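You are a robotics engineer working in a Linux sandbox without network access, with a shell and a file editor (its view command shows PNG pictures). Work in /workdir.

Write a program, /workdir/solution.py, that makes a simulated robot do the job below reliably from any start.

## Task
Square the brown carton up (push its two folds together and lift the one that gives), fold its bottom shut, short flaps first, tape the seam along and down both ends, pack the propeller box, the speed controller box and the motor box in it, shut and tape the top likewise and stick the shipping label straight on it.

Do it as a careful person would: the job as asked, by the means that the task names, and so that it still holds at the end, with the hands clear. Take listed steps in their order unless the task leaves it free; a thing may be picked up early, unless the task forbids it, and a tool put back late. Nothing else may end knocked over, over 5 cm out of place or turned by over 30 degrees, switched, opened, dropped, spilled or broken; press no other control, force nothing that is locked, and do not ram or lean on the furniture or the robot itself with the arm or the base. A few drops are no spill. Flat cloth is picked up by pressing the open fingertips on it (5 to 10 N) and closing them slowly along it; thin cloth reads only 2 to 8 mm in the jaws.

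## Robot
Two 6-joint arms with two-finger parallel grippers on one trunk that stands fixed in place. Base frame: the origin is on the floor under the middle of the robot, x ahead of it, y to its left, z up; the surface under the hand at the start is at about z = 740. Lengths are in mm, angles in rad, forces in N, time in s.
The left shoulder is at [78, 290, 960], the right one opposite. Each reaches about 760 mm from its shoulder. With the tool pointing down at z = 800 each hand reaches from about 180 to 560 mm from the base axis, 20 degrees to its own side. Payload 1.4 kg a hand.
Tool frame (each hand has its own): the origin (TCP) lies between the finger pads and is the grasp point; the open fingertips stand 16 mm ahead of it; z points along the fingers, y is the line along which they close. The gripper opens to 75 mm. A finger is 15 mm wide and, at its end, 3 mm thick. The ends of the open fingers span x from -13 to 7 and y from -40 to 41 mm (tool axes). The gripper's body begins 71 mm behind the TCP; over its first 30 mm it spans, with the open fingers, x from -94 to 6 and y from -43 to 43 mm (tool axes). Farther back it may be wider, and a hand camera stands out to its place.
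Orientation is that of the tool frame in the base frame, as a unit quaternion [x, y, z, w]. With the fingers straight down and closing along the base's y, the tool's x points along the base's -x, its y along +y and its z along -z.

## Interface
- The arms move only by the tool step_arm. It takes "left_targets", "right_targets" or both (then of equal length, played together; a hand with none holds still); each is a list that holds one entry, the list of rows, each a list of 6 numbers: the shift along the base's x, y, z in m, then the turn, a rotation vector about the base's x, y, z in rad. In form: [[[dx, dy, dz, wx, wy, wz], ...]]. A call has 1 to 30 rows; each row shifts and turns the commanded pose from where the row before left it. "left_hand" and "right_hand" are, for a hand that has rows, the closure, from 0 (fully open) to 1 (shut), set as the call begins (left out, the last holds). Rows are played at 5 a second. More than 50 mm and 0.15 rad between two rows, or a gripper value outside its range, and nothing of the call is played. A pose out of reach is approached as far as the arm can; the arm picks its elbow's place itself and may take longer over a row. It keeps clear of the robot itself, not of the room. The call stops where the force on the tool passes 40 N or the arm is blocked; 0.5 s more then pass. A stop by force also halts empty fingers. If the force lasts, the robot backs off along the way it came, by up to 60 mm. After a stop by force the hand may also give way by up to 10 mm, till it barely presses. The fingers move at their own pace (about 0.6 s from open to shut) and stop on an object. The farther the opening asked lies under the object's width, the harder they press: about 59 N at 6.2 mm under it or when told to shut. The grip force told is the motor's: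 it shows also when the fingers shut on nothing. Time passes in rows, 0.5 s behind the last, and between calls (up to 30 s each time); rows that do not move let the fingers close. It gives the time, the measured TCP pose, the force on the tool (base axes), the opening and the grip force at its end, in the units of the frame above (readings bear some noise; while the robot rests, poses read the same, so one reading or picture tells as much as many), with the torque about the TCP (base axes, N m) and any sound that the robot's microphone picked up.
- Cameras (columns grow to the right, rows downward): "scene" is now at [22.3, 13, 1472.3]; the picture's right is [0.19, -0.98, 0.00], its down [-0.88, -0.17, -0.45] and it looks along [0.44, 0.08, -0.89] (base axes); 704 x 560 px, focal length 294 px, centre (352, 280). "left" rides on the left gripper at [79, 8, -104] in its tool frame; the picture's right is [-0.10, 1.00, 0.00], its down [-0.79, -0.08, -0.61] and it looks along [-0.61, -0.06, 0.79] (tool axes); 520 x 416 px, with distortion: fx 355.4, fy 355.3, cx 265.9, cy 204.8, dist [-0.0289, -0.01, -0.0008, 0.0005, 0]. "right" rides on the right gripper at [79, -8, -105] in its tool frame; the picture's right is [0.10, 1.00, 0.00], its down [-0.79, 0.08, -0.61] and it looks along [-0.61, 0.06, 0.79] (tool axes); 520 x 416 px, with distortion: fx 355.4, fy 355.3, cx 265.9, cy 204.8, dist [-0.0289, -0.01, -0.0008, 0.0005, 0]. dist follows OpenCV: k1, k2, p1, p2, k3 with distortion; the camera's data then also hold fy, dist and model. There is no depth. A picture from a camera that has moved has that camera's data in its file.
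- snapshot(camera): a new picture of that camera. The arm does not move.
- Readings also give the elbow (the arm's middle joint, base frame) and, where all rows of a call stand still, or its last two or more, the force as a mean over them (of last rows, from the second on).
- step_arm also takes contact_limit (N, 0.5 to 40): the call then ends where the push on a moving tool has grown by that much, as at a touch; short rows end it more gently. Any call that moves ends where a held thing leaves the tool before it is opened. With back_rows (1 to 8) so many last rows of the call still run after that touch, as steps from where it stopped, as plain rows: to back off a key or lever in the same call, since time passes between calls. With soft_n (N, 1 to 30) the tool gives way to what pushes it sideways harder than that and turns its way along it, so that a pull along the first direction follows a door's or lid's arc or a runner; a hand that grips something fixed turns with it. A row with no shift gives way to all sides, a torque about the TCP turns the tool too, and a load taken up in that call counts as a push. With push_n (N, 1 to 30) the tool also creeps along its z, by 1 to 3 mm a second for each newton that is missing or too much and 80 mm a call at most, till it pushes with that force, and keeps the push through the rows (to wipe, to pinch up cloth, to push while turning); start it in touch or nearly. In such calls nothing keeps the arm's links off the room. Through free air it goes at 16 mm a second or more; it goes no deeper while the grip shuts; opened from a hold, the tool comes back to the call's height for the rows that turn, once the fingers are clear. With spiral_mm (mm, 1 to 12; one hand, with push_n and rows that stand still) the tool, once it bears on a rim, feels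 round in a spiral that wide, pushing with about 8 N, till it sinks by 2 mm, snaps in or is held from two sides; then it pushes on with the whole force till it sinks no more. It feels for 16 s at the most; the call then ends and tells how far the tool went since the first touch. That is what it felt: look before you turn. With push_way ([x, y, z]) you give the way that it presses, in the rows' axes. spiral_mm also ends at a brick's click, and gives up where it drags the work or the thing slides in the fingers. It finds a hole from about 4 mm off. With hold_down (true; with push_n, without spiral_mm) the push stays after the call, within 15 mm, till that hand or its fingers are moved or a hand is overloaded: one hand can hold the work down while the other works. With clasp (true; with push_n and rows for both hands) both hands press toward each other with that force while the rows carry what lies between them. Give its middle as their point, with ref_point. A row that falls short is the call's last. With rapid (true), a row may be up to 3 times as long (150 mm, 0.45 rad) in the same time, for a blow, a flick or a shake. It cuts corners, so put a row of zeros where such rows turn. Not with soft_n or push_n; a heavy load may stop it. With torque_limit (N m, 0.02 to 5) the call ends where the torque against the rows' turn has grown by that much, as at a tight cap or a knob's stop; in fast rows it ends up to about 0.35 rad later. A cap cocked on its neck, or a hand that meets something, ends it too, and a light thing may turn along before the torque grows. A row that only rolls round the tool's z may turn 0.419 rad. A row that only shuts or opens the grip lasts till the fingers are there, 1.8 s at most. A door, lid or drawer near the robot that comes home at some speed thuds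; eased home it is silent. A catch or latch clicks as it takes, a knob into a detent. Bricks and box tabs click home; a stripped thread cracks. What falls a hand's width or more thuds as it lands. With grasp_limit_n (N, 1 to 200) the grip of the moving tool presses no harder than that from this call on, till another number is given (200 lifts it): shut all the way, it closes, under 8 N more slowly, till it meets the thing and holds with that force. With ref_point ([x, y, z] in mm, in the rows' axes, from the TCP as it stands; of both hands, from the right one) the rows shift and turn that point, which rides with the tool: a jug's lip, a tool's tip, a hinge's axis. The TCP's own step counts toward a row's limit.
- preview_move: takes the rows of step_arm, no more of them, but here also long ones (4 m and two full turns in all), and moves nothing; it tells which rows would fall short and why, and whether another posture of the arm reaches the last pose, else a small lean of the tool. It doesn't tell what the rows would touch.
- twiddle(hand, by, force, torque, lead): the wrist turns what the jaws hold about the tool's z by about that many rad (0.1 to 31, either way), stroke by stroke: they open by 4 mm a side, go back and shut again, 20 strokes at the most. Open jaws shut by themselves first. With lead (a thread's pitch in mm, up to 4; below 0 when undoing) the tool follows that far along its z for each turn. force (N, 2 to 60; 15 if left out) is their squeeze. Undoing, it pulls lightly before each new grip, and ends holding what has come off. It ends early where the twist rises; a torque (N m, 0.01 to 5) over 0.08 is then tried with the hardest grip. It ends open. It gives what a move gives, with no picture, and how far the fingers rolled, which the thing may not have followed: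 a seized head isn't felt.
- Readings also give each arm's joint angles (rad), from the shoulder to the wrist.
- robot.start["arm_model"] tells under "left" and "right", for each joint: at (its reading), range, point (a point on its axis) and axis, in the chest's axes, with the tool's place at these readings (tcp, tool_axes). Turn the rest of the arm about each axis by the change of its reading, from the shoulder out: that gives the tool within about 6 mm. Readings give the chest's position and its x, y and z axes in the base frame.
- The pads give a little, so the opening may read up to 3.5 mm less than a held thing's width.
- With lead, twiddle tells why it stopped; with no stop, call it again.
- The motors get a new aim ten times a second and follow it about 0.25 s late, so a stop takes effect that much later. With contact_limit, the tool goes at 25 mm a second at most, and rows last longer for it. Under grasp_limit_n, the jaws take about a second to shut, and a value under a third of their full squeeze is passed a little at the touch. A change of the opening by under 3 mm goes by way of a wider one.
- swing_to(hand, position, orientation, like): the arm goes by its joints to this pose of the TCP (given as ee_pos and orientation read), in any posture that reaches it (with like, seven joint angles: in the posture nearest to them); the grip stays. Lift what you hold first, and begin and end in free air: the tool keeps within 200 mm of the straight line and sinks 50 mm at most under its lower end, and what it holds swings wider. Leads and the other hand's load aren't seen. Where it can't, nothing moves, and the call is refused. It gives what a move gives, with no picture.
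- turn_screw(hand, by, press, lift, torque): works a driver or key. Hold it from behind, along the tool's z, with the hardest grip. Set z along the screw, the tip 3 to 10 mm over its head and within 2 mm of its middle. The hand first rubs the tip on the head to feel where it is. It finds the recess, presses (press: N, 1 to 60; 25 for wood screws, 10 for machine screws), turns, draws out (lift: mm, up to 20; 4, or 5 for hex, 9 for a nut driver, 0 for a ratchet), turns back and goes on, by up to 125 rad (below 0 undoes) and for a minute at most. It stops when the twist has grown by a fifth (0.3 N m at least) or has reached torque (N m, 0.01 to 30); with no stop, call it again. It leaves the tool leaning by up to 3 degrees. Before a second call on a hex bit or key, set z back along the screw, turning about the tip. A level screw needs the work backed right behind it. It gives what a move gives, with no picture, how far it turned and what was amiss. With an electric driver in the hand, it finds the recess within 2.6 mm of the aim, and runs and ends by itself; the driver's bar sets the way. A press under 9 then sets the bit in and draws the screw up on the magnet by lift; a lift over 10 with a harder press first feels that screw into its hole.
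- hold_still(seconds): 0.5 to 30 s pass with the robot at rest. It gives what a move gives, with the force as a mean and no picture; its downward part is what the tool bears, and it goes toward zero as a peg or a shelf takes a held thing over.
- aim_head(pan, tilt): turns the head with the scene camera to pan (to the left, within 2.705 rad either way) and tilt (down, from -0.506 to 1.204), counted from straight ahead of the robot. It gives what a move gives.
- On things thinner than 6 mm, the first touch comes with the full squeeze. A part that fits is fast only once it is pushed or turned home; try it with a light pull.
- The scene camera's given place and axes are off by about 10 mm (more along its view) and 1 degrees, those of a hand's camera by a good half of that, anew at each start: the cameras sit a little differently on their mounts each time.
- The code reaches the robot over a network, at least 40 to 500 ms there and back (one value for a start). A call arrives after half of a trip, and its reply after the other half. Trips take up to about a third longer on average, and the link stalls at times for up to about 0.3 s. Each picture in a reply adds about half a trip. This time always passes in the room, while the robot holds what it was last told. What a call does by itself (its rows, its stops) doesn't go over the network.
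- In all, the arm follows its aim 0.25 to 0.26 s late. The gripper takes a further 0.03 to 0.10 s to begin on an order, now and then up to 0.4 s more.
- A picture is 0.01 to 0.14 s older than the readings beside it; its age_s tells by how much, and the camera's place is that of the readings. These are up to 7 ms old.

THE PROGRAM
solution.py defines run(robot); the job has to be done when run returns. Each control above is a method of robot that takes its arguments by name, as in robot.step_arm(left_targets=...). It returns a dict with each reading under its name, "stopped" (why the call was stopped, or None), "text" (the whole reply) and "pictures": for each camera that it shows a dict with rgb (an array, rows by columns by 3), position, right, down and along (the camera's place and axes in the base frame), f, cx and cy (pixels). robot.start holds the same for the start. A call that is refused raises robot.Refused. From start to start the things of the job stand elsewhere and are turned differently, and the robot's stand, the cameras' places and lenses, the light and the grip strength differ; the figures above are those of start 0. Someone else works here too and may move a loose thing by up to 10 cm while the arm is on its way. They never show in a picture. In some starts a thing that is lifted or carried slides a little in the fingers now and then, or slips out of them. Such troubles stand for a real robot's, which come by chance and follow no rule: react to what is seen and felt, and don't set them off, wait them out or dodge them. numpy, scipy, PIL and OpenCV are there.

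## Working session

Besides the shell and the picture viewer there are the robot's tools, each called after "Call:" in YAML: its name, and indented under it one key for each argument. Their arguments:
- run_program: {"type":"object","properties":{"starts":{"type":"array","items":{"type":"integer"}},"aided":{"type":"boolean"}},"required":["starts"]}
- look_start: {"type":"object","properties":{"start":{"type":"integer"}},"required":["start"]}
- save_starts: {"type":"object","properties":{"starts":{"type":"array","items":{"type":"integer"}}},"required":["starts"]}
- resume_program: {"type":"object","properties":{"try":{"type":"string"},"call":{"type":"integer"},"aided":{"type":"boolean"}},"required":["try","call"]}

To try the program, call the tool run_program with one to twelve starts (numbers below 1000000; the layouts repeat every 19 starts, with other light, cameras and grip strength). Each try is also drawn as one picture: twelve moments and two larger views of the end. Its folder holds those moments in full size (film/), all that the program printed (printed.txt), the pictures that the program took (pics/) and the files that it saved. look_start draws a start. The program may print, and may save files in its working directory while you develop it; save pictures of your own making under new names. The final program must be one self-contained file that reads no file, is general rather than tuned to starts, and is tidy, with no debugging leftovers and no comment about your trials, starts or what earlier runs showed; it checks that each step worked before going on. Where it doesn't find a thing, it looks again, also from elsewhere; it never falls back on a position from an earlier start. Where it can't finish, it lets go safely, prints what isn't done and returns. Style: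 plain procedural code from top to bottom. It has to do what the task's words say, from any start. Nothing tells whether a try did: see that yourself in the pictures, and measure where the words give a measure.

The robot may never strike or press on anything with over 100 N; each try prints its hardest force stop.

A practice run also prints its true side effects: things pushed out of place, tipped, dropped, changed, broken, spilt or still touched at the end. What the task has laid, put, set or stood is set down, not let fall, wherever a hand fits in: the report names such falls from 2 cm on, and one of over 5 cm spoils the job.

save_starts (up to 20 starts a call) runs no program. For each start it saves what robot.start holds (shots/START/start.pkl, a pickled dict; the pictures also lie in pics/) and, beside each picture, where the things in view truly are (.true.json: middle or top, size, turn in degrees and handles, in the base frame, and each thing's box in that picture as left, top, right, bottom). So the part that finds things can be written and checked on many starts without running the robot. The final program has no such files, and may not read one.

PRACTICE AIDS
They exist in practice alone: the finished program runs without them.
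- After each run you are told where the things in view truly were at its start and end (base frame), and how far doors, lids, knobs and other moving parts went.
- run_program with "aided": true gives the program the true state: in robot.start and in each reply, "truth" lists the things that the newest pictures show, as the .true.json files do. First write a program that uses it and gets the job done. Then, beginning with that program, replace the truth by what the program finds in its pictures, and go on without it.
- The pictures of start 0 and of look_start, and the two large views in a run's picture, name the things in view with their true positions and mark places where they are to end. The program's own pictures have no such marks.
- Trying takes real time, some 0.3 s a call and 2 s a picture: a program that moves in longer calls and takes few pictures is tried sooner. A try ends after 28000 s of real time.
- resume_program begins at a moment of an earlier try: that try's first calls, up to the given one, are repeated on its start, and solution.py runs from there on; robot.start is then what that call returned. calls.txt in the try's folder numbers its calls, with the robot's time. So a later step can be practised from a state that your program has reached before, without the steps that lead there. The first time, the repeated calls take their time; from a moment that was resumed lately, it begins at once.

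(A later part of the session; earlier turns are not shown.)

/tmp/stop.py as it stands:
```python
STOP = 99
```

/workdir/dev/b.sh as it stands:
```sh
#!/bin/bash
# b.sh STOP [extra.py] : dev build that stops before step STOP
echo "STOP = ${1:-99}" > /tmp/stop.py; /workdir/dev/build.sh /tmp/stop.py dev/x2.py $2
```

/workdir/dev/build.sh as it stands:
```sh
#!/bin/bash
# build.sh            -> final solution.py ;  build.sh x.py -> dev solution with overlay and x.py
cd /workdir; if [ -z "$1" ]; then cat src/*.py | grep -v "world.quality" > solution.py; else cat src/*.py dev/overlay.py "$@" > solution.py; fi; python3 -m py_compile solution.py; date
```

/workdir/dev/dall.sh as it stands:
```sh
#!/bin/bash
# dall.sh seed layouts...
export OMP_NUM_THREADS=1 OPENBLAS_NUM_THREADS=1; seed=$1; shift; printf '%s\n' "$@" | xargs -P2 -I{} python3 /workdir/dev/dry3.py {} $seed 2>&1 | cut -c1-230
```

```bash
cd /workdir && dev/dall.sh 5 0 18 2>&1 | tail -3; dev/b.sh 99
```

```text
0 OK cpu 95 sim 1188 calls 391 views 59 carries 10 picks 10 ['l-label feeder -14', 'l-label feeder -3', 'l-label feeder -4', 'l-label feeder 6']
18 OK cpu 98 sim 1247 calls 411 views 61 carries 11 picks 11 ['l-label feeder -18', 'l-label feeder -3', 'l-label feeder -7', 'l-label feeder 2']
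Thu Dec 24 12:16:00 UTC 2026
```

Call:
run_program:
  starts: [114,117,118,120,121,123,124,125,127,128,130,132]
  aided: true

```text
start 114: the program ran to its end; ended at 1552 s after 636 calls; force stops 0; side effects: none; picture: runs/064_start114/film.png
truly, at the start (base frame, mm): brown carton middle [365.0, -80.0, 742.0], turned -90.0 degrees; propeller box middle [365.0, 155.0, 754.0], turned -93.0 degrees; brown carton inside top [323.0, -80.0, 813.0], turned -90.0 degrees; speed controller box middle [222.0, 278.0, 753.0], turned 2.0 degrees; motor box middle [237.0, 108.0, 761.0], turned -65.0 degrees; shipping label middle [468.0, 150.0, 815.0], turned -90.0 degrees; brown carton left bottom flap middle [285.0, -45.0, 748.0], turned to 0.0 degrees (shut 90.0, open 0.0); brown carton front bottom flap middle [281.0, -80.0, 742.0], turned to 0.0 degrees (shut 90.0, open 0.0); brown carton left wall middle [365.0, -45.0, 748.0], turned to 2.0 degrees (shut 90.0, open 0.0); brown carton back bottom flap middle [281.0, -220.0, 751.0], turned to 0.0 degrees (shut 90.0, open 0.0); brown carton back wall middle [365.0, -220.0, 751.0], turned to 178.0 degrees (shut 90.0, open 0.0); brown carton left top flap middle [445.0, -45.0, 748.0], turned to 0.0 degrees (shut 90.0, open 0.0); brown carton front top flap middle [449.0, -80.0, 742.0], turned to 0.0 degrees (shut 90.0, open 0.0); brown carton back top flap middle [449.0, -220.0, 751.0], turned to 0.0 degrees (shut 90.0, open 0.0); label feeder middle [501.0, 150.0, 777.0], turned -90.0 degrees; carton leaflet middle [699.0, -150.0, 873.0], turned -90.0 degrees
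truly, at the end (base frame, mm): motor box middle [431.0, -202.0, 767.0], turned 34.0 degrees; shipping label middle [464.0, -153.0, 840.0], turned -148.0 degrees; red tape gun middle [386.0, -438.0, 769.0], turned 11.0 degrees; brown carton back top flap middle [408.0, -195.0, 838.0], turned to 89.9 degrees (shut 90.0, open 0.0); brown carton right top flap middle [476.0, -234.0, 834.0], turned to 90.0 degrees (shut 90.0, open 0.0); brown carton back wall middle [378.0, -215.0, 790.0], turned to 91.5 degrees (shut 90.0, open 0.0); brown carton right wall middle [496.0, -263.0, 790.0], turned to 88.5 degrees (shut 90.0, open 0.0); label feeder middle [501.0, 150.0, 777.0], turned -90.0 degrees; brown carton front top flap middle [467.0, -153.0, 838.0], turned to 90.3 degrees (shut 90.0, open 0.0); brown carton left top flap middle [399.0, -114.0, 834.0], turned to 90.0 degrees (shut 90.0, open 0.0); brown carton left wall middle [379.0, -85.0, 790.0], turned to 88.5 degrees (shut 90.0, open 0.0)
truly, parts that move: brown carton left bottom flap turns from 90 (shut) to 0 (open) degrees: 0 at the start, 0 to 147.1 on the way, 89.7 at the end; brown carton front bottom flap turns from 90 (shut) to 0 (open) degrees: 0 at the start, 0 to 90.3 on the way, 90 at the end; brown carton left wall turns from 90 (shut) to 0 (open) degrees: 2 at the start, 2 to 135 on the way, 88.5 at the end; brown carton back bottom flap turns from 90 (shut) to 0 (open) degrees: 0 at the start, 0 to 90.3 on the way, 90 at the end; brown carton back wall turns from 90 (shut) to 0 (open) degrees: 178 at the start, 45 to 178 on the way, 91.5 at the end; brown carton left top flap turns from 90 (shut) to 0 (open) degrees: 0 at the start, -0.6 to 145 on the way, 90 at the end; brown carton front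 top flap turns from 90 (shut) to 0 (open) degrees: 0 at the start, 0 to 90.4 on the way, 90.3 at the end; brown carton back top flap turns from 90 (shut) to 0 (open) degrees: 0 at the start, 0 to 90.3 on the way, 89.9 at the end

start 117: the program ran to its end; ended at 1841 s after 694 calls; force stops 0; side effects: none; picture: runs/064_start117/film.png
truly, at the start (base frame, mm): brown carton middle [389.0, -181.0, 742.0], turned -90.0 degrees; propeller box middle [486.0, 44.0, 754.0], turned 111.0 degrees; brown carton inside top [347.0, -181.0, 813.0], turned -90.0 degrees; speed controller box middle [393.0, 200.0, 753.0], turned -30.0 degrees; motor box middle [359.0, 25.0, 761.0], turned -96.0 degrees; shipping label middle [587.0, 73.0, 815.0], turned -83.0 degrees; brown carton left bottom flap middle [309.0, -147.0, 748.0], turned to 0.0 degrees (shut 90.0, open 0.0); brown carton front bottom flap middle [306.0, -182.0, 742.0], turned to 0.0 degrees (shut 90.0, open 0.0); brown carton left wall middle [389.0, -146.0, 748.0], turned to 2.0 degrees (shut 90.0, open 0.0); brown carton back bottom flap middle [307.0, -322.0, 751.0], turned to 0.0 degrees (shut 90.0, open 0.0); brown carton back wall middle [390.0, -321.0, 751.0], turned to 178.0 degrees (shut 90.0, open 0.0); brown carton left top flap middle [469.0, -145.0, 748.0], turned to 0.0 degrees (shut 90.0, open 0.0); brown carton front top flap middle [473.0, -181.0, 742.0], turned to 0.0 degrees (shut 90.0, open 0.0); brown carton back top flap middle [474.0, -320.0, 751.0], turned to 0.0 degrees (shut 90.0, open 0.0); carton leaflet middle [712.0, -230.0, 873.0], turned -84.0 degrees; label feeder middle [620.0, 76.0, 777.0], turned -83.0 degrees
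truly, at the end (base frame, mm): brown carton middle [486.0, -206.0, 790.0], turned -69.0 degrees; motor box middle [407.0, -254.0, 767.0], turned 111.0 degrees; shipping label middle [448.0, -217.0, 840.0], turned -159.0 degrees; brown carton right top flap middle [443.0, -299.0, 834.0], turned to 89.8 degrees (shut 90.0, open 0.0); brown carton back top flap middle [386.0, -246.0, 838.0], turned to 89.8 degrees (shut 90.0, open 0.0); brown carton back wall middle [352.0, -259.0, 790.0], turned to 91.2 degrees (shut 90.0, open 0.0); brown carton right wall middle [456.0, -332.0, 790.0], turned to 88.8 degrees (shut 90.0, open 0.0); brown carton front top flap middle [452.0, -218.0, 838.0], turned to 90.1 degrees (shut 90.0, open 0.0); brown carton left top flap middle [395.0, -165.0, 834.0], turned to 89.8 degrees (shut 90.0, open 0.0); brown carton left wall middle [382.0, -132.0, 790.0], turned to 88.8 degrees (shut 90.0, open 0.0); brown carton left bottom flap middle [395.0, -165.0, 745.0], turned to 89.7 degrees (shut 90.0, open 0.0); red tape gun middle [588.0, -556.0, 769.0], turned 3.0 degrees
truly, parts that move: brown carton left bottom flap turns from 90 (shut) to 0 (open) degrees: 0 at the start, 0 to 144.5 on the way, 89.7 at the end; brown carton front bottom flap turns from 90 (shut) to 0 (open) degrees: 0 at the start, -1.5 to 90.3 on the way, 89.9 at the end; brown carton left wall turns from 90 (shut) to 0 (open) degrees: 2 at the start, 2 to 135 on the way, 88.8 at the end; brown carton back bottom flap turns from 90 (shut) to 0 (open) degrees: 0 at the start, -1.5 to 90.4 on the way, 89.9 at the end; brown carton back wall turns from 90 (shut) to 0 (open) degrees: 178 at the start, 45 to 178 on the way, 91.2 at the end; brown carton left top flap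 turns from 90 (shut) to 0 (open) degrees: 0 at the start, -1.4 to 145 on the way, 89.8 at the end; brown carton front top flap turns from 90 (shut) to 0 (open) degrees: 0 at the start, -0.4 to 90.3 on the way, 90.1 at the end; brown carton back top flap turns from 90 (shut) to 0 (open) degrees: 0 at the start, -0.2 to 90.4 on the way, 89.8 at the end

start 118: the program ran to its end; ended at 1564 s after 672 calls; force stops 0; side effects: none; picture: runs/064_start118/film.png
truly, at the start (base frame, mm): propeller box middle [349.0, 124.0, 754.0], turned 92.0 degrees; brown carton inside top [278.0, -226.0, 813.0], turned -64.0 degrees; speed controller box middle [263.0, 57.0, 753.0], turned 8.0 degrees; motor box middle [263.0, -31.0, 761.0], turned -71.0 degrees; shipping label middle [477.0, 39.0, 815.0], turned -74.0 degrees; brown carton left wall middle [300.0, -177.0, 748.0], turned to 2.0 degrees (shut 90.0, open 0.0); brown carton left bottom flap middle [228.0, -211.0, 748.0], turned to 0.0 degrees (shut 90.0, open 0.0); brown carton front bottom flap middle [240.0, -244.0, 742.0], turned to 0.0 degrees (shut 90.0, open 0.0); brown carton back wall middle [376.0, -334.0, 751.0], turned to 178.0 degrees (shut 90.0, open 0.0); brown carton back bottom flap middle [301.0, -371.0, 751.0], turned to 0.0 degrees (shut 90.0, open 0.0); brown carton left top flap middle [372.0, -142.0, 748.0], turned to 0.0 degrees (shut 90.0, open 0.0); brown carton front top flap middle [391.0, -172.0, 742.0], turned to 0.0 degrees (shut 90.0, open 0.0); brown carton back top flap middle [452.0, -298.0, 751.0], turned to 0.0 degrees (shut 90.0, open 0.0); red tape gun middle [401.0, -543.0, 769.0], turned 11.0 degrees; label feeder middle [509.0, 48.0, 777.0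], turned -74.0 degrees
truly, at the end (base frame, mm): brown carton middle [495.0, -222.0, 790.0], turned -72.0 degrees; motor box middle [413.0, -266.0, 767.0], turned 18.0 degrees; shipping label middle [459.0, -233.0, 840.0], turned -160.0 degrees; brown carton right top flap middle [449.0, -313.0, 834.0], turned to 89.9 degrees (shut 90.0, open 0.0); brown carton back top flap middle [393.0, -257.0, 838.0], turned to 89.9 degrees (shut 90.0, open 0.0); brown carton back wall middle [359.0, -268.0, 790.0], turned to 90.8 degrees (shut 90.0, open 0.0); red tape gun middle [403.0, -540.0, 769.0], turned 11.0 degrees; brown carton right wall middle [460.0, -347.0, 790.0], turned to 89.2 degrees (shut 90.0, open 0.0); brown carton front top flap middle [461.0, -233.0, 838.0], turned to 90.2 degrees (shut 90.0, open 0.0); brown carton left top flap middle [406.0, -177.0, 834.0], turned to 89.9 degrees (shut 90.0, open 0.0); brown carton left wall middle [394.0, -144.0, 790.0], turned to 89.2 degrees (shut 90.0, open 0.0); label feeder middle [509.0, 48.0, 777.0], turned -74.0 degrees
truly, parts that move: brown carton left wall turns from 90 (shut) to 0 (open) degrees: 2 at the start, 2 to 135 on the way, 89.2 at the end; brown carton left bottom flap turns from 90 (shut) to 0 (open) degrees: 0 at the start, 0 to 147 on the way, 89.7 at the end; brown carton front bottom flap turns from 90 (shut) to 0 (open) degrees: 0 at the start, 0 to 90.4 on the way, 90 at the end; brown carton back wall turns from 90 (shut) to 0 (open) degrees: 178 at the start, 45 to 178 on the way, 90.8 at the end; brown carton back bottom flap turns from 90 (shut) to 0 (open) degrees: 0 at the start, 0 to 90.2 on the way, 89.9 at the end; brown carton left top flap turns from 90 (shut) to 0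 (open) degrees: 0 at the start, -1.5 to 145 on the way, 89.9 at the end; brown carton front top flap turns from 90 (shut) to 0 (open) degrees: 0 at the start, 0 to 90.3 on the way, 90.2 at the end; brown carton back top flap turns from 90 (shut) to 0 (open) degrees: 0 at the start, -0.4 to 90.4 on the way, 89.9 at the end

start 120: the program ran to its end; ended at 1757 s after 701 calls; force stops 0; side effects: none; picture: runs/064_start120/film.png
truly, at the start (base frame, mm): brown carton middle [322.0, -126.0, 742.0], turned -50.0 degrees; propeller box middle [245.0, 144.0, 754.0], turned -178.0 degrees; brown carton inside top [290.0, -153.0, 813.0], turned -50.0 degrees; speed controller box middle [413.0, 236.0, 753.0], turned -4.0 degrees; motor box middle [306.0, 309.0, 761.0], turned -148.0 degrees; shipping label middle [383.0, 74.0, 815.0], turned -68.0 degrees; brown carton left wall middle [300.0, -99.0, 748.0], turned to 2.0 degrees (shut 90.0, open 0.0); brown carton left top flap middle [361.0, -48.0, 748.0], turned to 0.0 degrees (shut 90.0, open 0.0); brown carton front top flap middle [386.0, -72.0, 742.0], turned to 0.0 degrees (shut 90.0, open 0.0); brown carton left bottom flap middle [238.0, -150.0, 748.0], turned to 0.0 degrees (shut 90.0, open 0.0); brown carton front bottom flap middle [258.0, -180.0, 742.0], turned to 0.0 degrees (shut 90.0, open 0.0); label feeder middle [413.0, 86.0, 777.0], turned -68.0 degrees; brown carton back wall middle [412.0, -233.0, 751.0], turned to 178.0 degrees (shut 90.0, open 0.0); brown carton back top flap middle [476.0, -179.0, 751.0], turned to 0.0 degrees (shut 90.0, open 0.0); brown carton back bottom flap middle [348.0, -287.0, 751.0], turned to 0.0 degrees (shut 90.0, open 0.0);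 carton leaflet middle [673.0, -95.0, 873.0], turned -94.0 degrees
truly, at the end (base frame, mm): motor box middle [417.0, -226.0, 766.0], turned 37.0 degrees; shipping label middle [446.0, -182.0, 840.0], turned -144.0 degrees; red tape gun middle [338.0, -522.0, 769.0], turned 15.0 degrees; brown carton back top flap middle [396.0, -224.0, 838.0], turned to 89.9 degrees (shut 90.0, open 0.0); brown carton back wall middle [368.0, -246.0, 790.0], turned to 90.8 degrees (shut 90.0, open 0.0); brown carton right top flap middle [467.0, -260.0, 834.0], turned to 89.8 degrees (shut 90.0, open 0.0); brown carton right wall middle [488.0, -288.0, 790.0], turned to 89.2 degrees (shut 90.0, open 0.0); brown carton front top flap middle [453.0, -180.0, 838.0], turned to 90.1 degrees (shut 90.0, open 0.0); label feeder middle [413.0, 86.0, 777.0], turned -68.0 degrees; brown carton left top flap middle [383.0, -145.0, 834.0], turned to 89.8 degrees (shut 90.0, open 0.0); brown carton left wall middle [361.0, -116.0, 790.0], turned to 89.2 degrees (shut 90.0, open 0.0)
truly, parts that move: brown carton left wall turns from 90 (shut) to 0 (open) degrees: 2 at the start, 2 to 135 on the way, 89.2 at the end; brown carton left top flap turns from 90 (shut) to 0 (open) degrees: 0 at the start, -1.2 to 142.4 on the way, 89.8 at the end; brown carton front top flap turns from 90 (shut) to 0 (open) degrees: 0 at the start, -0.1 to 90.3 on the way, 90.1 at the end; brown carton left bottom flap turns from 90 (shut) to 0 (open) degrees: 0 at the start, 0 to 148.9 on the way, 89.7 at the end; brown carton front bottom flap turns from 90 (shut) to 0 (open) degrees: 0 at the start, -1.5 to 90.4 on the way, 89.9 at the end; brown carton back wall turns from 90 (shut) to 0 (open) degrees: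 178 at the start, 45 to 178 on the way, 90.8 at the end; brown carton back top flap turns from 90 (shut) to 0 (open) degrees: 0 at the start, -0.1 to 90.3 on the way, 89.9 at the end; brown carton back bottom flap turns from 90 (shut) to 0 (open) degrees: 0 at the start, -1.5 to 90.3 on the way, 89.9 at the end

start 121: the program ran to its end; ended at 1991 s after 744 calls; force stops 0; side effects: none; picture: runs/064_start121/film.png
truly, at the start (base frame, mm): brown carton middle [365.0, -230.0, 742.0], turned -90.0 degrees; propeller box middle [365.0, 5.0, 754.0], turned -93.0 degrees; brown carton inside top [323.0, -230.0, 813.0], turned -90.0 degrees; speed controller box middle [335.0, 151.0, 753.0], turned 175.0 degrees; motor box middle [234.0, -67.0, 761.0], turned 27.0 degrees; shipping label middle [468.0, 0.0, 815.0], turned -90.0 degrees; brown carton front bottom flap middle [281.0, -230.0, 742.0], turned to 0.0 degrees (shut 90.0, open 0.0); brown carton left bottom flap middle [285.0, -195.0, 748.0], turned to 0.0 degrees (shut 90.0, open 0.0); brown carton back bottom flap middle [281.0, -370.0, 751.0], turned to 0.0 degrees (shut 90.0, open 0.0); brown carton left wall middle [365.0, -195.0, 748.0], turned to 2.0 degrees (shut 90.0, open 0.0); brown carton back wall middle [365.0, -370.0, 751.0], turned to 178.0 degrees (shut 90.0, open 0.0); brown carton front top flap middle [449.0, -230.0, 742.0], turned to 0.0 degrees (shut 90.0, open 0.0); brown carton left top flap middle [445.0, -195.0, 748.0], turned to 0.0 degrees (shut 90.0, open 0.0); brown carton back top flap middle [449.0, -370.0, 751.0], turned to 0.0 degrees (shut 90.0, open 0.0); label feeder middle [501.0, 0.0, 777.0], turned -90.0 degrees; red tape gun middle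 [389.0, -591.0, 769.0], turned 10.0 degrees
truly, at the end (base frame, mm): motor box middle [424.0, -236.0, 767.0], turned -141.0 degrees; shipping label middle [459.0, -192.0, 840.0], turned -142.0 degrees; brown carton back top flap middle [403.0, -234.0, 838.0], turned to 89.9 degrees (shut 90.0, open 0.0); brown carton back wall middle [375.0, -256.0, 790.0], turned to 91.1 degrees (shut 90.0, open 0.0); brown carton right top flap middle [474.0, -267.0, 834.0], turned to 90.0 degrees (shut 90.0, open 0.0); red tape gun middle [390.0, -591.0, 769.0], turned 10.0 degrees; brown carton right wall middle [496.0, -295.0, 790.0], turned to 88.9 degrees (shut 90.0, open 0.0); brown carton front top flap middle [459.0, -188.0, 838.0], turned to 90.3 degrees (shut 90.0, open 0.0); brown carton left top flap middle [387.0, -155.0, 834.0], turned to 90.0 degrees (shut 90.0, open 0.0); brown carton back bottom flap middle [403.0, -234.0, 742.0], turned to 90.0 degrees (shut 90.0, open 0.0); brown carton left wall middle [365.0, -127.0, 790.0], turned to 88.9 degrees (shut 90.0, open 0.0); label feeder middle [501.0, 0.0, 777.0], turned -90.0 degrees
truly, parts that move: brown carton front bottom flap turns from 90 (shut) to 0 (open) degrees: 0 at the start, -4.7 to 90.3 on the way, 89.9 at the end; brown carton left bottom flap turns from 90 (shut) to 0 (open) degrees: 0 at the start, 0 to 143.8 on the way, 89.7 at the end; brown carton back bottom flap turns from 90 (shut) to 0 (open) degrees: 0 at the start, -6.9 to 90.4 on the way, 90 at the end; brown carton left wall turns from 90 (shut) to 0 (open) degrees: 2 at the start, 2 to 135 on the way, 88.9 at the end; brown carton back wall turns from 90 (shut) to 0 (open) degrees: 178 at the start, 45 to 178 on the way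, 91.1 at the end; brown carton front top flap turns from 90 (shut) to 0 (open) degrees: 0 at the start, 0 to 90.3 on the way, 90.3 at the end; brown carton left top flap turns from 90 (shut) to 0 (open) degrees: 0 at the start, -0.9 to 140.5 on the way, 90 at the end; brown carton back top flap turns from 90 (shut) to 0 (open) degrees: 0 at the start, -0.8 to 90.3 on the way, 89.9 at the end

start 123: the program ran to its end; ended at 1839 s after 676 calls; force stops 0; side effects: none; picture: runs/064_start123/film.png
truly, at the start (base frame, mm): brown carton middle [361.0, -205.0, 742.0], turned -115.0 degrees; propeller box middle [362.0, 176.0, 754.0], turned -31.0 degrees; brown carton inside top [323.0, -187.0, 813.0], turned -115.0 degrees; speed controller box middle [236.0, 198.0, 753.0], turned 112.0 degrees; motor box middle [272.0, 28.0, 761.0], turned 32.0 degrees; shipping label middle [498.0, 42.0, 815.0], turned -65.0 degrees; brown carton left wall middle [376.0, -173.0, 748.0], turned to 2.0 degrees (shut 90.0, open 0.0); brown carton left bottom flap middle [304.0, -139.0, 748.0], turned to 0.0 degrees (shut 90.0, open 0.0); brown carton front bottom flap middle [285.0, -169.0, 742.0], turned to 0.0 degrees (shut 90.0, open 0.0); brown carton back wall middle [302.0, -331.0, 751.0], turned to 178.0 degrees (shut 90.0, open 0.0); label feeder middle [528.0, 56.0, 777.0], turned -65.0 degrees; brown carton left top flap middle [449.0, -207.0, 748.0], turned to 0.0 degrees (shut 90.0, open 0.0); brown carton back bottom flap middle [226.0, -296.0, 751.0], turned to 0.0 degrees (shut 90.0, open 0.0); brown carton front top flap middle [437.0, -240.0, 742.0], turned to 0.0 degrees (shut 90.0, open 0.0); brown carton back top flap middle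 [378.0, -367.0, 751.0], turned to 0.0 degrees (shut 90.0, open 0.0); carton leaflet middle [679.0, -333.0, 873.0], turned -92.0 degrees
truly, at the end (base frame, mm): brown carton middle [499.0, -254.0, 790.0], turned -79.0 degrees; speed controller box middle [397.0, -216.0, 760.0], turned 100.0 degrees; motor box middle [411.0, -287.0, 767.0], turned 101.0 degrees; shipping label middle [457.0, -261.0, 840.0], turned -169.0 degrees; brown carton right top flap middle [442.0, -338.0, 834.0], turned to 89.9 degrees (shut 90.0, open 0.0); brown carton back top flap middle [393.0, -275.0, 838.0], turned to 89.8 degrees (shut 90.0, open 0.0); brown carton back wall middle [358.0, -281.0, 790.0], turned to 90.2 degrees (shut 90.0, open 0.0); brown carton right wall middle [448.0, -373.0, 790.0], turned to 89.8 degrees (shut 90.0, open 0.0); red tape gun middle [385.0, -562.0, 769.0], turned 28.0 degrees; brown carton front top flap middle [464.0, -261.0, 838.0], turned to 90.3 degrees (shut 90.0, open 0.0); brown carton left top flap middle [415.0, -198.0, 834.0], turned to 89.9 degrees (shut 90.0, open 0.0); brown carton back bottom flap middle [393.0, -275.0, 742.0], turned to 90.0 degrees (shut 90.0, open 0.0); brown carton left wall middle [409.0, -163.0, 790.0], turned to 89.8 degrees (shut 90.0, open 0.0); label feeder middle [527.0, 56.0, 777.0], turned -65.0 degrees; carton leaflet middle [679.0, -333.0, 873.0], turned -92.0 degrees
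truly, parts that move: brown carton left wall turns from 90 (shut) to 0 (open) degrees: 2 at the start, 2 to 135 on the way, 89.8 at the end; brown carton left bottom flap turns from 90 (shut) to 0 (open) degrees: 0 at the start, 0 to 140 on the way, 89.7 at the end; brown carton front bottom flap turns from 90 (shut) to 0 (open) degrees: 0 at the start, 0 to 90.3 on the way, 89.9 at the end; brown carton back wall turns from 90 (shut) to 0 (open) degrees: 178 at the start, 45 to 178 on the way, 90.2 at the end; brown carton left top flap turns from 90 (shut) to 0 (open) degrees: 0 at the start, -1.5 to 145 on the way, 89.9 at the end; brown carton back bottom flap turns from 90 (shut) to 0 (open) degrees: 0 at the start, 0 to 90.3 on the way, 90 at the end; brown carton front top flap turns from 90 (shut) to 0 (open) degrees: 0 at the start, -0.4 to 90.3 on the way, 90.3 at the end; brown carton back top flap turns from 90 (shut) to 0 (open) degrees: 0 at the start, 0 to 90.3 on the way, 89.8 at the end

start 124: the program ran to its end; ended at 692 s after 298 calls; force stops 0; side effects: spares carton back bottom is still touched; picture: runs/064_start124/film.png
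truly, at the start (base frame, mm): brown carton middle [347.0, -216.0, 742.0], turned -97.0 degrees; propeller box middle [369.0, 12.0, 754.0], turned -87.0 degrees; brown carton inside top [305.0, -210.0, 813.0], turned -97.0 degrees; speed controller box middle [240.0, 165.0, 753.0], turned 73.0 degrees; motor box middle [291.0, 59.0, 761.0], turned 96.0 degrees; shipping label middle [466.0, 9.0, 815.0], turned -77.0 degrees; brown carton left wall middle [351.0, -181.0, 748.0], turned to 2.0 degrees (shut 90.0, open 0.0); brown carton left bottom flap middle [272.0, -171.0, 748.0], turned to 0.0 degrees (shut 90.0, open 0.0); brown carton front bottom flap middle [263.0, -205.0, 742.0], turned to 0.0 degrees (shut 90.0, open 0.0); brown carton back wall middle [329.0, -355.0, 751.0], turned to 178.0 degrees (shut 90.0, open 0.0); brown carton back bottom flap middle [245.0, -344.0, 751.0], turned to 0.0 degrees (shut 90.0, open 0.0); brown carton left top flap middle [430.0, -191.0, 748.0], turned to 0.0 degrees (shut 90.0, open 0.0); brown carton front top flap middle [430.0, -227.0, 742.0], turned to 0.0 degrees (shut 90.0, open 0.0); brown carton back top flap middle [412.0, -365.0, 751.0], turned to 0.0 degrees (shut 90.0, open 0.0); label feeder middle [498.0, 16.0, 777.0], turned -77.0 degrees; carton leaflet middle [709.0, -178.0, 873.0], turned -90.0 degrees
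truly, at the end (base frame, mm): brown carton middle [326.0, -243.0, 859.0], turned -67.0 degrees; propeller box middle [405.0, 125.0, 754.0], turned 180.0 degrees; speed controller box middle [240.0, 165.0, 753.0], turned 73.0 degrees; motor box middle [334.0, 227.0, 761.0], turned 100.0 degrees; shipping label middle [466.0, 9.0, 815.0], turned -77.0 degrees; brown carton left bottom flap middle [364.0, -152.0, 904.0], turned to 88.2 degrees (shut 90.0, open 0.0); brown carton back bottom flap middle [448.0, -197.0, 940.0], turned to 22.2 degrees (shut 90.0, open 0.0); brown carton left wall middle [352.0, -119.0, 859.0], turned to 88.2 degrees (shut 90.0, open 0.0); brown carton back wall middle [460.0, -191.0, 859.0], turned to 91.8 degrees (shut 90.0, open 0.0); brown carton front bottom flap middle [347.0, -234.0, 934.0], turned to 40.3 degrees (shut 90.0, open 0.0); brown carton right bottom flap middle [422.0, -283.0, 905.0], turned to 86.9 degrees (shut 90.0, open 0.0); brown carton left top flap middle [352.0, -119.0, 779.0], turned to 0.0 degrees (shut 90.0, open 0.0); brown carton back top flap middle [460.0, -191.0, 775.0], turned to 0.6 degrees (shut 90.0, open 0.0); brown carton right wall middle [435.0, -316.0, 859.0], turned to 88.2 degrees (shut 90.0, open 0.0); brown carton front top flap middle [327.0, -243.0, 775.0], turned to 1.5 degrees (shut 90.0, open 0.0); label feeder middle [498.0, 16.0, 777.0], turned -77.0 degrees
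truly, parts that move: brown carton left wall turns from 90 (shut) to 0 (open) degrees: 2 at the start, 2 to 135 on the way, 88.2 at the end; brown carton left bottom flap turns from 90 (shut) to 0 (open) degrees: 0 at the start, 0 to 146 on the way, 88.2 at the end; brown carton front bottom flap turns from 90 (shut) to 0 (open) degrees: 0 at the start, -1.5 to 72.7 on the way, 40.3 at the end; brown carton back wall turns from 90 (shut) to 0 (open) degrees: 178 at the start, 45 to 178 on the way, 91.8 at the end; brown carton back bottom flap turns from 90 (shut) to 0 (open) degrees: 0 at the start, -1.5 to 47.1 on the way, 22.2 at the end; brown carton left top flap turns from 90 (shut) to 0 (open) degrees: 0 at the start, 0 to 0 on the way, 0 at the end; brown carton front top flap turns from 90 (shut) to 0 (open) degrees: 0 at the start, -0.3 to 2.5 on the way, 1.5 at the end; brown carton back top flap turns from 90 (shut) to 0 (open) degrees: 0 at the start, 0 to 1.8 on the way, 0.6 at the end

start 125: the program ran to its end; ended at 702 s after 331 calls; force stops 0; side effects: none; picture: runs/064_start125/film.png
truly, at the start (base frame, mm): brown carton middle [482.0, -124.0, 742.0], turned -86.0 degrees; propeller box middle [499.0, 305.0, 754.0], turned 0.0 degrees; brown carton inside top [440.0, -128.0, 813.0], turned -86.0 degrees; speed controller box middle [380.0, 321.0, 753.0], turned 89.0 degrees; motor box middle [390.0, 92.0, 761.0], turned -101.0 degrees; shipping label middle [498.0, 134.0, 815.0], turned -81.0 degrees; brown carton left bottom flap middle [400.0, -95.0, 748.0], turned to 0.0 degrees (shut 90.0, open 0.0); brown carton front bottom flap middle [399.0, -131.0, 742.0], turned to 0.0 degrees (shut 90.0, open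 0.0); brown carton left wall middle [480.0, -89.0, 748.0], turned to 2.0 degrees (shut 90.0, open 0.0); label feeder middle [530.0, 139.0, 777.0], turned -81.0 degrees; brown carton back bottom flap middle [409.0, -270.0, 751.0], turned to 0.0 degrees (shut 90.0, open 0.0); brown carton back wall middle [493.0, -264.0, 751.0], turned to 178.0 degrees (shut 90.0, open 0.0); brown carton left top flap middle [559.0, -83.0, 748.0], turned to 0.0 degrees (shut 90.0, open 0.0); brown carton front top flap middle [566.0, -118.0, 742.0], turned to 0.0 degrees (shut 90.0, open 0.0); brown carton back top flap middle [576.0, -258.0, 751.0], turned to 0.0 degrees (shut 90.0, open 0.0)
truly, at the end (base frame, mm): brown carton middle [365.0, -197.0, 859.0], turned -49.0 degrees; propeller box middle [499.0, 305.0, 754.0], turned 0.0 degrees; speed controller box middle [380.0, 321.0, 753.0], turned 89.0 degrees; motor box middle [390.0, 92.0, 761.0], turned -101.0 degrees; shipping label middle [498.0, 134.0, 815.0], turned -81.0 degrees; brown carton front bottom flap middle [386.0, -179.0, 930.0], turned to 50.2 degrees (shut 90.0, open 0.0); brown carton right bottom flap middle [467.0, -204.0, 905.0], turned to 87.6 degrees (shut 90.0, open 0.0); brown carton right wall middle [490.0, -231.0, 859.0], turned to 88.8 degrees (shut 90.0, open 0.0); brown carton front top flap middle [366.0, -196.0, 775.0], turned to 1.5 degrees (shut 90.0, open 0.0)
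truly, parts that move: brown carton left bottom flap turns from 90 (shut) to 0 (open) degrees: 0 at the start, 0 to 146.7 on the way, 88.8 at the end; brown carton front bottom flap turns from 90 (shut) to 0 (open) degrees: 0 at the start, 0 to 90.3 on the way, 50.2 at the end; brown carton left wall turns from 90 (shut) to 0 (open) degrees: 2 at the start, 2 to 135 on the way, 88.8 at the end; brown carton back bottom flap turns from 90 (shut) to 0 (open) degrees: 0 at the start, 0 to 90.3 on the way, 50.1 at the end; brown carton back wall turns from 90 (shut) to 0 (open) degrees: 178 at the start, 45 to 178 on the way, 91.2 at the end; brown carton left top flap turns from 90 (shut) to 0 (open) degrees: 0 at the start, 0 to 0 on the way, 0 at the end; brown carton front top flap turns from 90 (shut) to 0 (open) degrees: 0 at the start, 0 to 2 on the way, 1.5 at the end; brown carton back top flap turns from 90 (shut) to 0 (open) degrees: 0 at the start, -0.1 to 2 on the way, 0.9 at the end

start 127: the program ran to its end; ended at 1654 s after 659 calls; force stops 0; side effects: none; picture: runs/064_start127/film.png
truly, at the start (base frame, mm): brown carton middle [365.0, -180.0, 742.0], turned -90.0 degrees; propeller box middle [278.0, 204.0, 754.0], turned -5.0 degrees; brown carton inside top [323.0, -180.0, 813.0], turned -90.0 degrees; speed controller box middle [349.0, 105.0, 753.0], turned 49.0 degrees; motor box middle [240.0, -21.0, 761.0], turned 166.0 degrees; shipping label middle [468.0, 50.0, 815.0], turned -90.0 degrees; brown carton left bottom flap middle [285.0, -145.0, 748.0], turned to 0.0 degrees (shut 90.0, open 0.0); brown carton front bottom flap middle [281.0, -180.0, 742.0], turned to 0.0 degrees (shut 90.0, open 0.0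); brown carton left wall middle [365.0, -145.0, 748.0], turned to 2.0 degrees (shut 90.0, open 0.0); brown carton back bottom flap middle [281.0, -320.0, 751.0], turned to 0.0 degrees (shut 90.0, open 0.0); brown carton back wall middle [365.0, -320.0, 751.0], turned to 178.0 degrees (shut 90.0, open 0.0); brown carton left top flap middle [445.0, -145.0, 748.0], turned to 0.0 degrees (shut 90.0, open 0.0); brown carton front top flap middle [449.0, -180.0, 742.0], turned to 0.0 degrees (shut 90.0, open 0.0); brown carton back top flap middle [449.0, -320.0, 751.0], turned to 0.0 degrees (shut 90.0, open 0.0); label feeder middle [501.0, 50.0, 777.0], turned -90.0 degrees
truly, at the end (base frame, mm): motor box middle [429.0, -169.0, 767.0], turned -48.0 degrees; shipping label middle [458.0, -119.0, 840.0], turned -138.0 degrees; red tape gun middle [390.0, -538.0, 769.0], turned 10.0 degrees; brown carton back top flap middle [406.0, -168.0, 838.0], turned to 89.9 degrees (shut 90.0, open 0.0); brown carton back wall middle [380.0, -192.0, 790.0], turned to 90.4 degrees (shut 90.0, open 0.0); brown carton right top flap middle [480.0, -197.0, 834.0], turned to 90.0 degrees (shut 90.0, open 0.0); brown carton right wall middle [504.0, -224.0, 790.0], turned to 89.6 degrees (shut 90.0, open 0.0); brown carton front top flap middle [460.0, -120.0, 838.0], turned to 90.3 degrees (shut 90.0, open 0.0); brown carton left top flap middle [386.0, -91.0, 834.0], turned to 90.0 degrees (shut 90.0, open 0.0); label feeder middle [501.0, 50.0, 777.0], turned -90.0 degrees; brown carton left wall middle [362.0, -64.0, 790.0], turned to 89.6 degrees (shut 90.0, open 0.0)
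truly, parts that move: brown carton left bottom flap turns from 90 (shut) to 0 (open) degrees: 0 at the start, 0 to 142.1 on the way, 89.7 at the end; brown carton front bottom flap turns from 90 (shut) to 0 (open) degrees: 0 at the start, -1.5 to 90.3 on the way, 89.9 at the end; brown carton left wall turns from 90 (shut) to 0 (open) degrees: 2 at the start, 2 to 135 on the way, 89.6 at the end; brown carton back bottom flap turns from 90 (shut) to 0 (open) degrees: 0 at the start, -1.5 to 90.3 on the way, 89.9 at the end; brown carton back wall turns from 90 (shut) to 0 (open) degrees: 178 at the start, 45 to 178 on the way, 90.4 at the end; brown carton left top flap turns from 90 (shut) to 0 (open) degrees: 0 at the start, -1.5 to 142 on the way, 90 at the end; brown carton front top flap turns from 90 (shut) to 0 (open) degrees: 0 at the start, 0 to 90.3 on the way, 90.3 at the end; brown carton back top flap turns from 90 (shut) to 0 (open) degrees: 0 at the start, 0 to 90.3 on the way, 89.9 at the end

start 128: the program ran to its end; ended at 1180 s after 477 calls; force stops 0; side effects: sc label feed is still touched; picture: runs/064_start128/film.png
truly, at the start (base frame, mm): brown carton middle [433.0, -275.0, 742.0], turned -74.0 degrees; propeller box middle [496.0, 69.0, 754.0], turned 72.0 degrees; brown carton inside top [393.0, -286.0, 813.0], turned -74.0 degrees; speed controller box middle [389.0, 152.0, 753.0], turned 54.0 degrees; motor box middle [344.0, -13.0, 761.0], turned 53.0 degrees; shipping label middle [588.0, 43.0, 815.0], turned -85.0 degrees; brown carton left bottom flap middle [347.0, -263.0, 748.0], turned to 0.0 degrees (shut 90.0, open 0.0); brown carton front bottom flap middle [353.0, -298.0, 742.0],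 turned to 0.0 degrees (shut 90.0, open 0.0); brown carton left wall middle [424.0, -241.0, 748.0], turned to 2.0 degrees (shut 90.0, open 0.0); brown carton back bottom flap middle [391.0, -432.0, 751.0], turned to 0.0 degrees (shut 90.0, open 0.0); brown carton left top flap middle [501.0, -219.0, 748.0], turned to 0.0 degrees (shut 90.0, open 0.0); brown carton front top flap middle [514.0, -251.0, 742.0], turned to 0.0 degrees (shut 90.0, open 0.0); brown carton back wall middle [472.0, -409.0, 751.0], turned to 178.0 degrees (shut 90.0, open 0.0); brown carton back top flap middle [552.0, -386.0, 751.0], turned to 0.0 degrees (shut 90.0, open 0.0); red tape gun middle [484.0, -592.0, 769.0], turned 23.0 degrees
truly, at the end (base frame, mm): brown carton middle [462.0, -194.0, 790.0], turned -92.0 degrees; propeller box middle [532.0, 97.0, 754.0], turned 79.0 degrees; speed controller box middle [389.0, 152.0, 753.0], turned 54.0 degrees; shipping label middle [588.0, 42.0, 815.0], turned -85.0 degrees; label feeder middle [621.0, 45.0, 777.0], turned -85.0 degrees; brown carton right top flap middle [387.0, -299.0, 870.0], turned to 0.9 degrees (shut 90.0, open 0.0); brown carton right wall middle [387.0, -300.0, 790.0], turned to 88.7 degrees (shut 90.0, open 0.0); brown carton left wall middle [393.0, -86.0, 790.0], turned to 88.7 degrees (shut 90.0, open 0.0); brown carton back top flap middle [319.0, -193.0, 874.0], turned to 1.2 degrees (shut 90.0, open 0.0); brown carton left top flap middle [393.0, -87.0, 870.0], turned to 1.4 degrees (shut 90.0, open 0.0); brown carton left bottom flap middle [392.0, -122.0, 746.0], turned to 89.7 degrees (shut 90.0, open 0.0); brown carton front top flap middle [462.0, -194.0, 874.0], turned to 0.4 degrees (shut 90.0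, open 0.0); brown carton right bottom flap middle [387.0, -264.0, 746.0], turned to 89.7 degrees (shut 90.0, open 0.0); brown carton back wall middle [318.0, -193.0, 790.0], turned to 91.3 degrees (shut 90.0, open 0.0); brown carton front bottom flap middle [426.0, -193.0, 742.0], turned to 90.1 degrees (shut 90.0, open 0.0); red tape gun middle [465.0, -694.0, 769.0], turned 9.0 degrees
truly, parts that move: brown carton left bottom flap turns from 90 (shut) to 0 (open) degrees: 0 at the start, 0 to 147.7 on the way, 89.7 at the end; brown carton front bottom flap turns from 90 (shut) to 0 (open) degrees: 0 at the start, -1.5 to 90.4 on the way, 90.1 at the end; brown carton left wall turns from 90 (shut) to 0 (open) degrees: 2 at the start, 2 to 135 on the way, 88.7 at the end; brown carton back bottom flap turns from 90 (shut) to 0 (open) degrees: 0 at the start, -1.5 to 90.3 on the way, 89.9 at the end; brown carton left top flap turns from 90 (shut) to 0 (open) degrees: 0 at the start, 0 to 1.5 on the way, 1.4 at the end; brown carton front top flap turns from 90 (shut) to 0 (open) degrees: 0 at the start, -0.2 to 2.6 on the way, 0.4 at the end; brown carton back wall turns from 90 (shut) to 0 (open) degrees: 178 at the start, 45 to 178 on the way, 91.3 at the end; brown carton back top flap turns from 90 (shut) to 0 (open) degrees: 0 at the start, 0 to 4.9 on the way, 1.2 at the end

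start 130: the program ran to its end; ended at 1528 s after 662 calls; force stops 1, the hardest at 40 N; side effects: none; picture: runs/064_start130/film.png
truly, at the start (base frame, mm): propeller box middle [390.0, 176.0, 754.0], turned -154.0 degrees; brown carton inside top [445.0, -202.0, 813.0], turned -109.0 degrees; speed controller box middle [346.0, -17.0, 753.0], turned 61.0 degrees; motor box middle [568.0, 182.0, 761.0], turned -75.0 degrees; shipping label middle [471.0, 33.0, 815.0], turned -92.0 degrees; brown carton front bottom flap middle [406.0, -188.0, 742.0], turned to 0.0 degrees (shut 90.0, open 0.0); brown carton left bottom flap middle [421.0, -156.0, 748.0], turned to 0.0 degrees (shut 90.0, open 0.0); brown carton back bottom flap middle [361.0, -320.0, 751.0], turned to 0.0 degrees (shut 90.0, open 0.0); brown carton left wall middle [497.0, -182.0, 748.0], turned to 2.0 degrees (shut 90.0, open 0.0); brown carton back wall middle [440.0, -348.0, 751.0], turned to 178.0 degrees (shut 90.0, open 0.0); label feeder middle [504.0, 32.0, 777.0], turned -92.0 degrees; brown carton left top flap middle [572.0, -208.0, 748.0], turned to 0.0 degrees (shut 90.0, open 0.0); brown carton front top flap middle [565.0, -242.0, 742.0], turned to 0.0 degrees (shut 90.0, open 0.0); brown carton back top flap middle [519.0, -375.0, 751.0], turned to 0.0 degrees (shut 90.0, open 0.0)
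truly, at the end (base frame, mm): motor box middle [440.0, -221.0, 767.0], turned -54.0 degrees; shipping label middle [473.0, -171.0, 840.0], turned -144.0 degrees; brown carton back top flap middle [416.0, -218.0, 838.0], turned to 89.9 degrees (shut 90.0, open 0.0); brown carton back wall middle [387.0, -238.0, 790.0], turned to 91.1 degrees (shut 90.0, open 0.0); brown carton right top flap middle [485.0, -254.0, 834.0], turned to 90.0 degrees (shut 90.0, open 0.0); brown carton right wall middle [506.0, -283.0, 790.0], turned to 88.9 degrees (shut 90.0, open 0.0); brown carton front top flap middle [473.0, -174.0, 838.0], turned to 90.3 degrees (shut 90.0, open 0.0); brown carton left top flap middle [404.0, -138.0, 834.0], turned to 90.0 degrees (shut 90.0, open 0.0); brown carton back bottom flap middle [416.0, -218.0, 742.0], turned to 90.0 degrees (shut 90.0, open 0.0); red tape gun middle [526.0, -586.0, 769.0], turned 19.0 degrees; brown carton left wall middle [383.0, -109.0, 790.0], turned to 88.9 degrees (shut 90.0, open 0.0); brown carton left bottom flap middle [404.0, -138.0, 745.0], turned to 89.7 degrees (shut 90.0, open 0.0); brown carton front bottom flap middle [473.0, -174.0, 742.0], turned to 90.0 degrees (shut 90.0, open 0.0); label feeder middle [504.0, 32.0, 777.0], turned -92.0 degrees
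truly, parts that move: brown carton front bottom flap turns from 90 (shut) to 0 (open) degrees: 0 at the start, -1.5 to 90.3 on the way, 90 at the end; brown carton left bottom flap turns from 90 (shut) to 0 (open) degrees: 0 at the start, 0 to 144.6 on the way, 89.7 at the end; brown carton back bottom flap turns from 90 (shut) to 0 (open) degrees: 0 at the start, -1.5 to 90.4 on the way, 90 at the end; brown carton left wall turns from 90 (shut) to 0 (open) degrees: 2 at the start, 2 to 135 on the way, 88.9 at the end; brown carton back wall turns from 90 (shut) to 0 (open) degrees: 178 at the start, 45 to 178 on the way, 91.1 at the end; brown carton left top flap turns from 90 (shut) to 0 (open) degrees: 0 at the start, -1.2 to 141 on the way, 90 at the end; brown carton front top flap turns from 90 (shut) to 0 (open) degrees: 0 at the start, 0 to 90.3 on the way, 90.3 at the end; brown carton back top flap turns from 90 (shut) to 0 (open) degrees: 0 at the start, -0.1 to 90.3 on the way, 89.9 at the end

start 132: the program ran to its end; ended at 1855 s after 679 calls; force stops 0; side effects: none; picture: runs/064_start132/film.png
truly, at the start (base frame, mm): brown carton middle [461.0, -201.0, 742.0], turned -99.0 degrees; propeller box middle [397.0, 234.0, 754.0], turned 100.0 degrees; brown carton inside top [420.0, -195.0, 813.0], turned -99.0 degrees; speed controller box middle [304.0, 22.0, 753.0], turned 97.0 degrees; motor box middle [273.0, -154.0, 761.0], turned 173.0 degrees; shipping label middle [480.0, 58.0, 815.0], turned -74.0 degrees; brown carton back bottom flap middle [356.0, -326.0, 751.0], turned to 0.0 degrees (shut 90.0, open 0.0); brown carton front bottom flap middle [378.0, -188.0, 742.0], turned to 0.0 degrees (shut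 90.0, open 0.0); brown carton left bottom flap middle [388.0, -154.0, 748.0], turned to 0.0 degrees (shut 90.0, open 0.0); brown carton back wall middle [439.0, -339.0, 751.0], turned to 178.0 degrees (shut 90.0, open 0.0); brown carton left wall middle [467.0, -166.0, 748.0], turned to 2.0 degrees (shut 90.0, open 0.0); label feeder middle [511.0, 68.0, 777.0], turned -74.0 degrees; brown carton back top flap middle [522.0, -353.0, 751.0], turned to 0.0 degrees (shut 90.0, open 0.0); brown carton front top flap middle [544.0, -214.0, 742.0], turned to 0.0 degrees (shut 90.0, open 0.0); brown carton left top flap middle [546.0, -179.0, 748.0], turned to 0.0 degrees (shut 90.0, open 0.0); red tape gun middle [399.0, -568.0, 769.0], turned 16.0 degrees
truly, at the end (base frame, mm): brown carton middle [495.0, -216.0, 790.0], turned -71.0 degrees; motor box middle [417.0, -258.0, 766.0], turned 109.0 degrees; shipping label middle [462.0, -221.0, 840.0], turned -161.0 degrees; brown carton right top flap middle [450.0, -307.0, 834.0], turned to 89.9 degrees (shut 90.0, open 0.0); brown carton back top flap middle [393.0, -252.0, 838.0], turned to 89.8 degrees (shut 90.0, open 0.0); brown carton back wall middle [359.0, -264.0, 790.0], turned to 90.4 degrees (shut 90.0, open 0.0); brown carton right wall middle [462.0, -341.0, 790.0], turned to 89.6 degrees (shut 90.0, open 0.0); red tape gun middle [400.0, -564.0, 769.0], turned 15.0 degrees; brown carton front top flap middle [461.0, -228.0, 838.0], turned to 90.3 degrees (shut 90.0, open 0.0); brown carton left top flap middle [404.0, -173.0, 834.0], turned to 89.9 degrees (shut 90.0, open 0.0); brown carton back bottom flap middle [393.0, -252.0, 742.0], turned to 89.9 degrees (shut 90.0, open 0.0); brown carton left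 wall middle [392.0, -139.0, 790.0], turned to 89.6 degrees (shut 90.0, open 0.0); label feeder middle [512.0, 68.0, 777.0], turned -73.0 degrees
truly, parts that move: brown carton back bottom flap turns from 90 (shut) to 0 (open) degrees: 0 at the start, 0 to 90.3 on the way, 89.9 at the end; brown carton front bottom flap turns from 90 (shut) to 0 (open) degrees: 0 at the start, 0 to 90.3 on the way, 89.9 at the end; brown carton left bottom flap turns from 90 (shut) to 0 (open) degrees: 0 at the start, 0 to 147.1 on the way, 89.7 at the end; brown carton back wall turns from 90 (shut) to 0 (open) degrees: 178 at the start, 45 to 178 on the way, 90.4 at the end; brown carton left wall turns from 90 (shut) to 0 (open) degrees: 2 at the start, 2 to 135 on the way, 89.6 at the end; brown carton back top flap turns from 90 (shut) to 0 (open) degrees: 0 at the start, -0.3 to 90.3 on the way, 89.8 at the end; brown carton front top flap turns from 90 (shut) to 0 (open) degrees: 0 at the start, 0 to 90.4 on the way, 90.3 at the end; brown carton left top flap turns from 90 (shut) to 0 (open) degrees: 0 at the start, -0.9 to 145 on the way, 89.9 at the end
```

```bash
cd /workdir && for d in runs/064_*; do echo "== $d $(tail -1 $d/out.txt)"; grep -h "PRINT\|ABORT\|GAVE\|Traceback\|Error" $d/out.txt | cut -c1-170; done
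```

```text
== runs/064_start114 END time 1552 calls 636 cpu 169
PRINT pack the boxes: the fingers have missed the motor box
== runs/064_start117 END time 1840 calls 694 cpu 169
PRINT pack the boxes: stopped in row 8 (left hand): the held thing left the tool; the commanded pose is now the measured one
== runs/064_start118 END time 1564 calls 672 cpu 186
PRINT pack the boxes: the propeller box is not where it was seen
== runs/064_start120 END time 1757 calls 701 cpu 180
PRINT pack the boxes: the right hand could not follow its way
PRINT pack the boxes: the right hand could not follow its way
PRINT pack the boxes: the right hand could not follow its way
PRINT pack the boxes: the fingers do not get round the propeller box
== runs/064_start121 END time 1991 calls 744 cpu 186
PRINT tape the bottom: the tape gun is not where it was seen
PRINT tape the top: the tape gun is not where it was seen
PRINT tape the top: the tape gun is not where it was seen
== runs/064_start123 END time 1839 calls 676 cpu 211
== runs/064_start124 END time 692 calls 298 cpu 108
PRINT fold the long bottom flaps: stopped in row 7 (left hand): the arm was blocked; the commanded pose is now the measured one
PRINT fold the long bottom flaps: stopped in row 5 (left hand): the arm was blocked; the commanded pose is now the measured one
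PRINT fold the long bottom flaps: stopped in row 5 (left hand): the arm was blocked; the commanded pose is now the measured one
PRINT fold the long bottom flaps: stopped in row 5 (left hand): the arm was blocked; the commanded pose is now the measured one
PRINT fold the long bottom flaps: stopped in row 5 (left hand): the arm was blocked; the commanded pose is now the measured one
PRINT fold the long bottom flaps: stopped in row 5 (left hand): the arm was blocked; the commanded pose is now the measured one
ABORTED
== runs/064_start125 END time 702 calls 331 cpu 114
PRINT tape the bottom: stopped in row 10 (right hand): the held thing left the tool; the commanded pose is now the measured one
PRINT tape the bottom: what is seen makes no sense (cannot reshape array of size 0 into shape (0,39,newaxis,3))
PRINT tape the bottom: what is seen makes no sense (cannot reshape array of size 0 into shape (0,39,newaxis,3))
PRINT tape the bottom: what is seen makes no sense (cannot reshape array of size 0 into shape (0,39,newaxis,3))
PRINT tape the bottom: what is seen makes no sense (cannot reshape array of size 0 into shape (0,39,newaxis,3))
PRINT tape the bottom: what is seen makes no sense (cannot reshape array of size 0 into shape (0,39,newaxis,3))
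ABORTED
== runs/064_start127 END time 1654 calls 659 cpu 175
PRINT tape the bottom: the fingers do not get round the tape gun
== runs/064_start128 END time 1180 calls 477 cpu 174
PRINT fold the long bottom flaps: the fingers do not get round the propeller box
PRINT pack the boxes: the fingers do not get round the propeller box
PRINT pack the boxes: the fingers do not get round the propeller box
PRINT pack the boxes: the fingers do not get round the propeller box
PRINT pack the boxes: the fingers do not get round the propeller box
PRINT pack the boxes: the fingers do not get round the propeller box
ABORTED
== runs/064_start130 END time 1528 calls 662 cpu 163
PRINT square the carton up: stopped in row 5 (left hand): the force on the tool passed its limit at 40 N (the readings are from after the stop); the commanded pose is now
== runs/064_start132 END time 1855 calls 679 cpu 195
```

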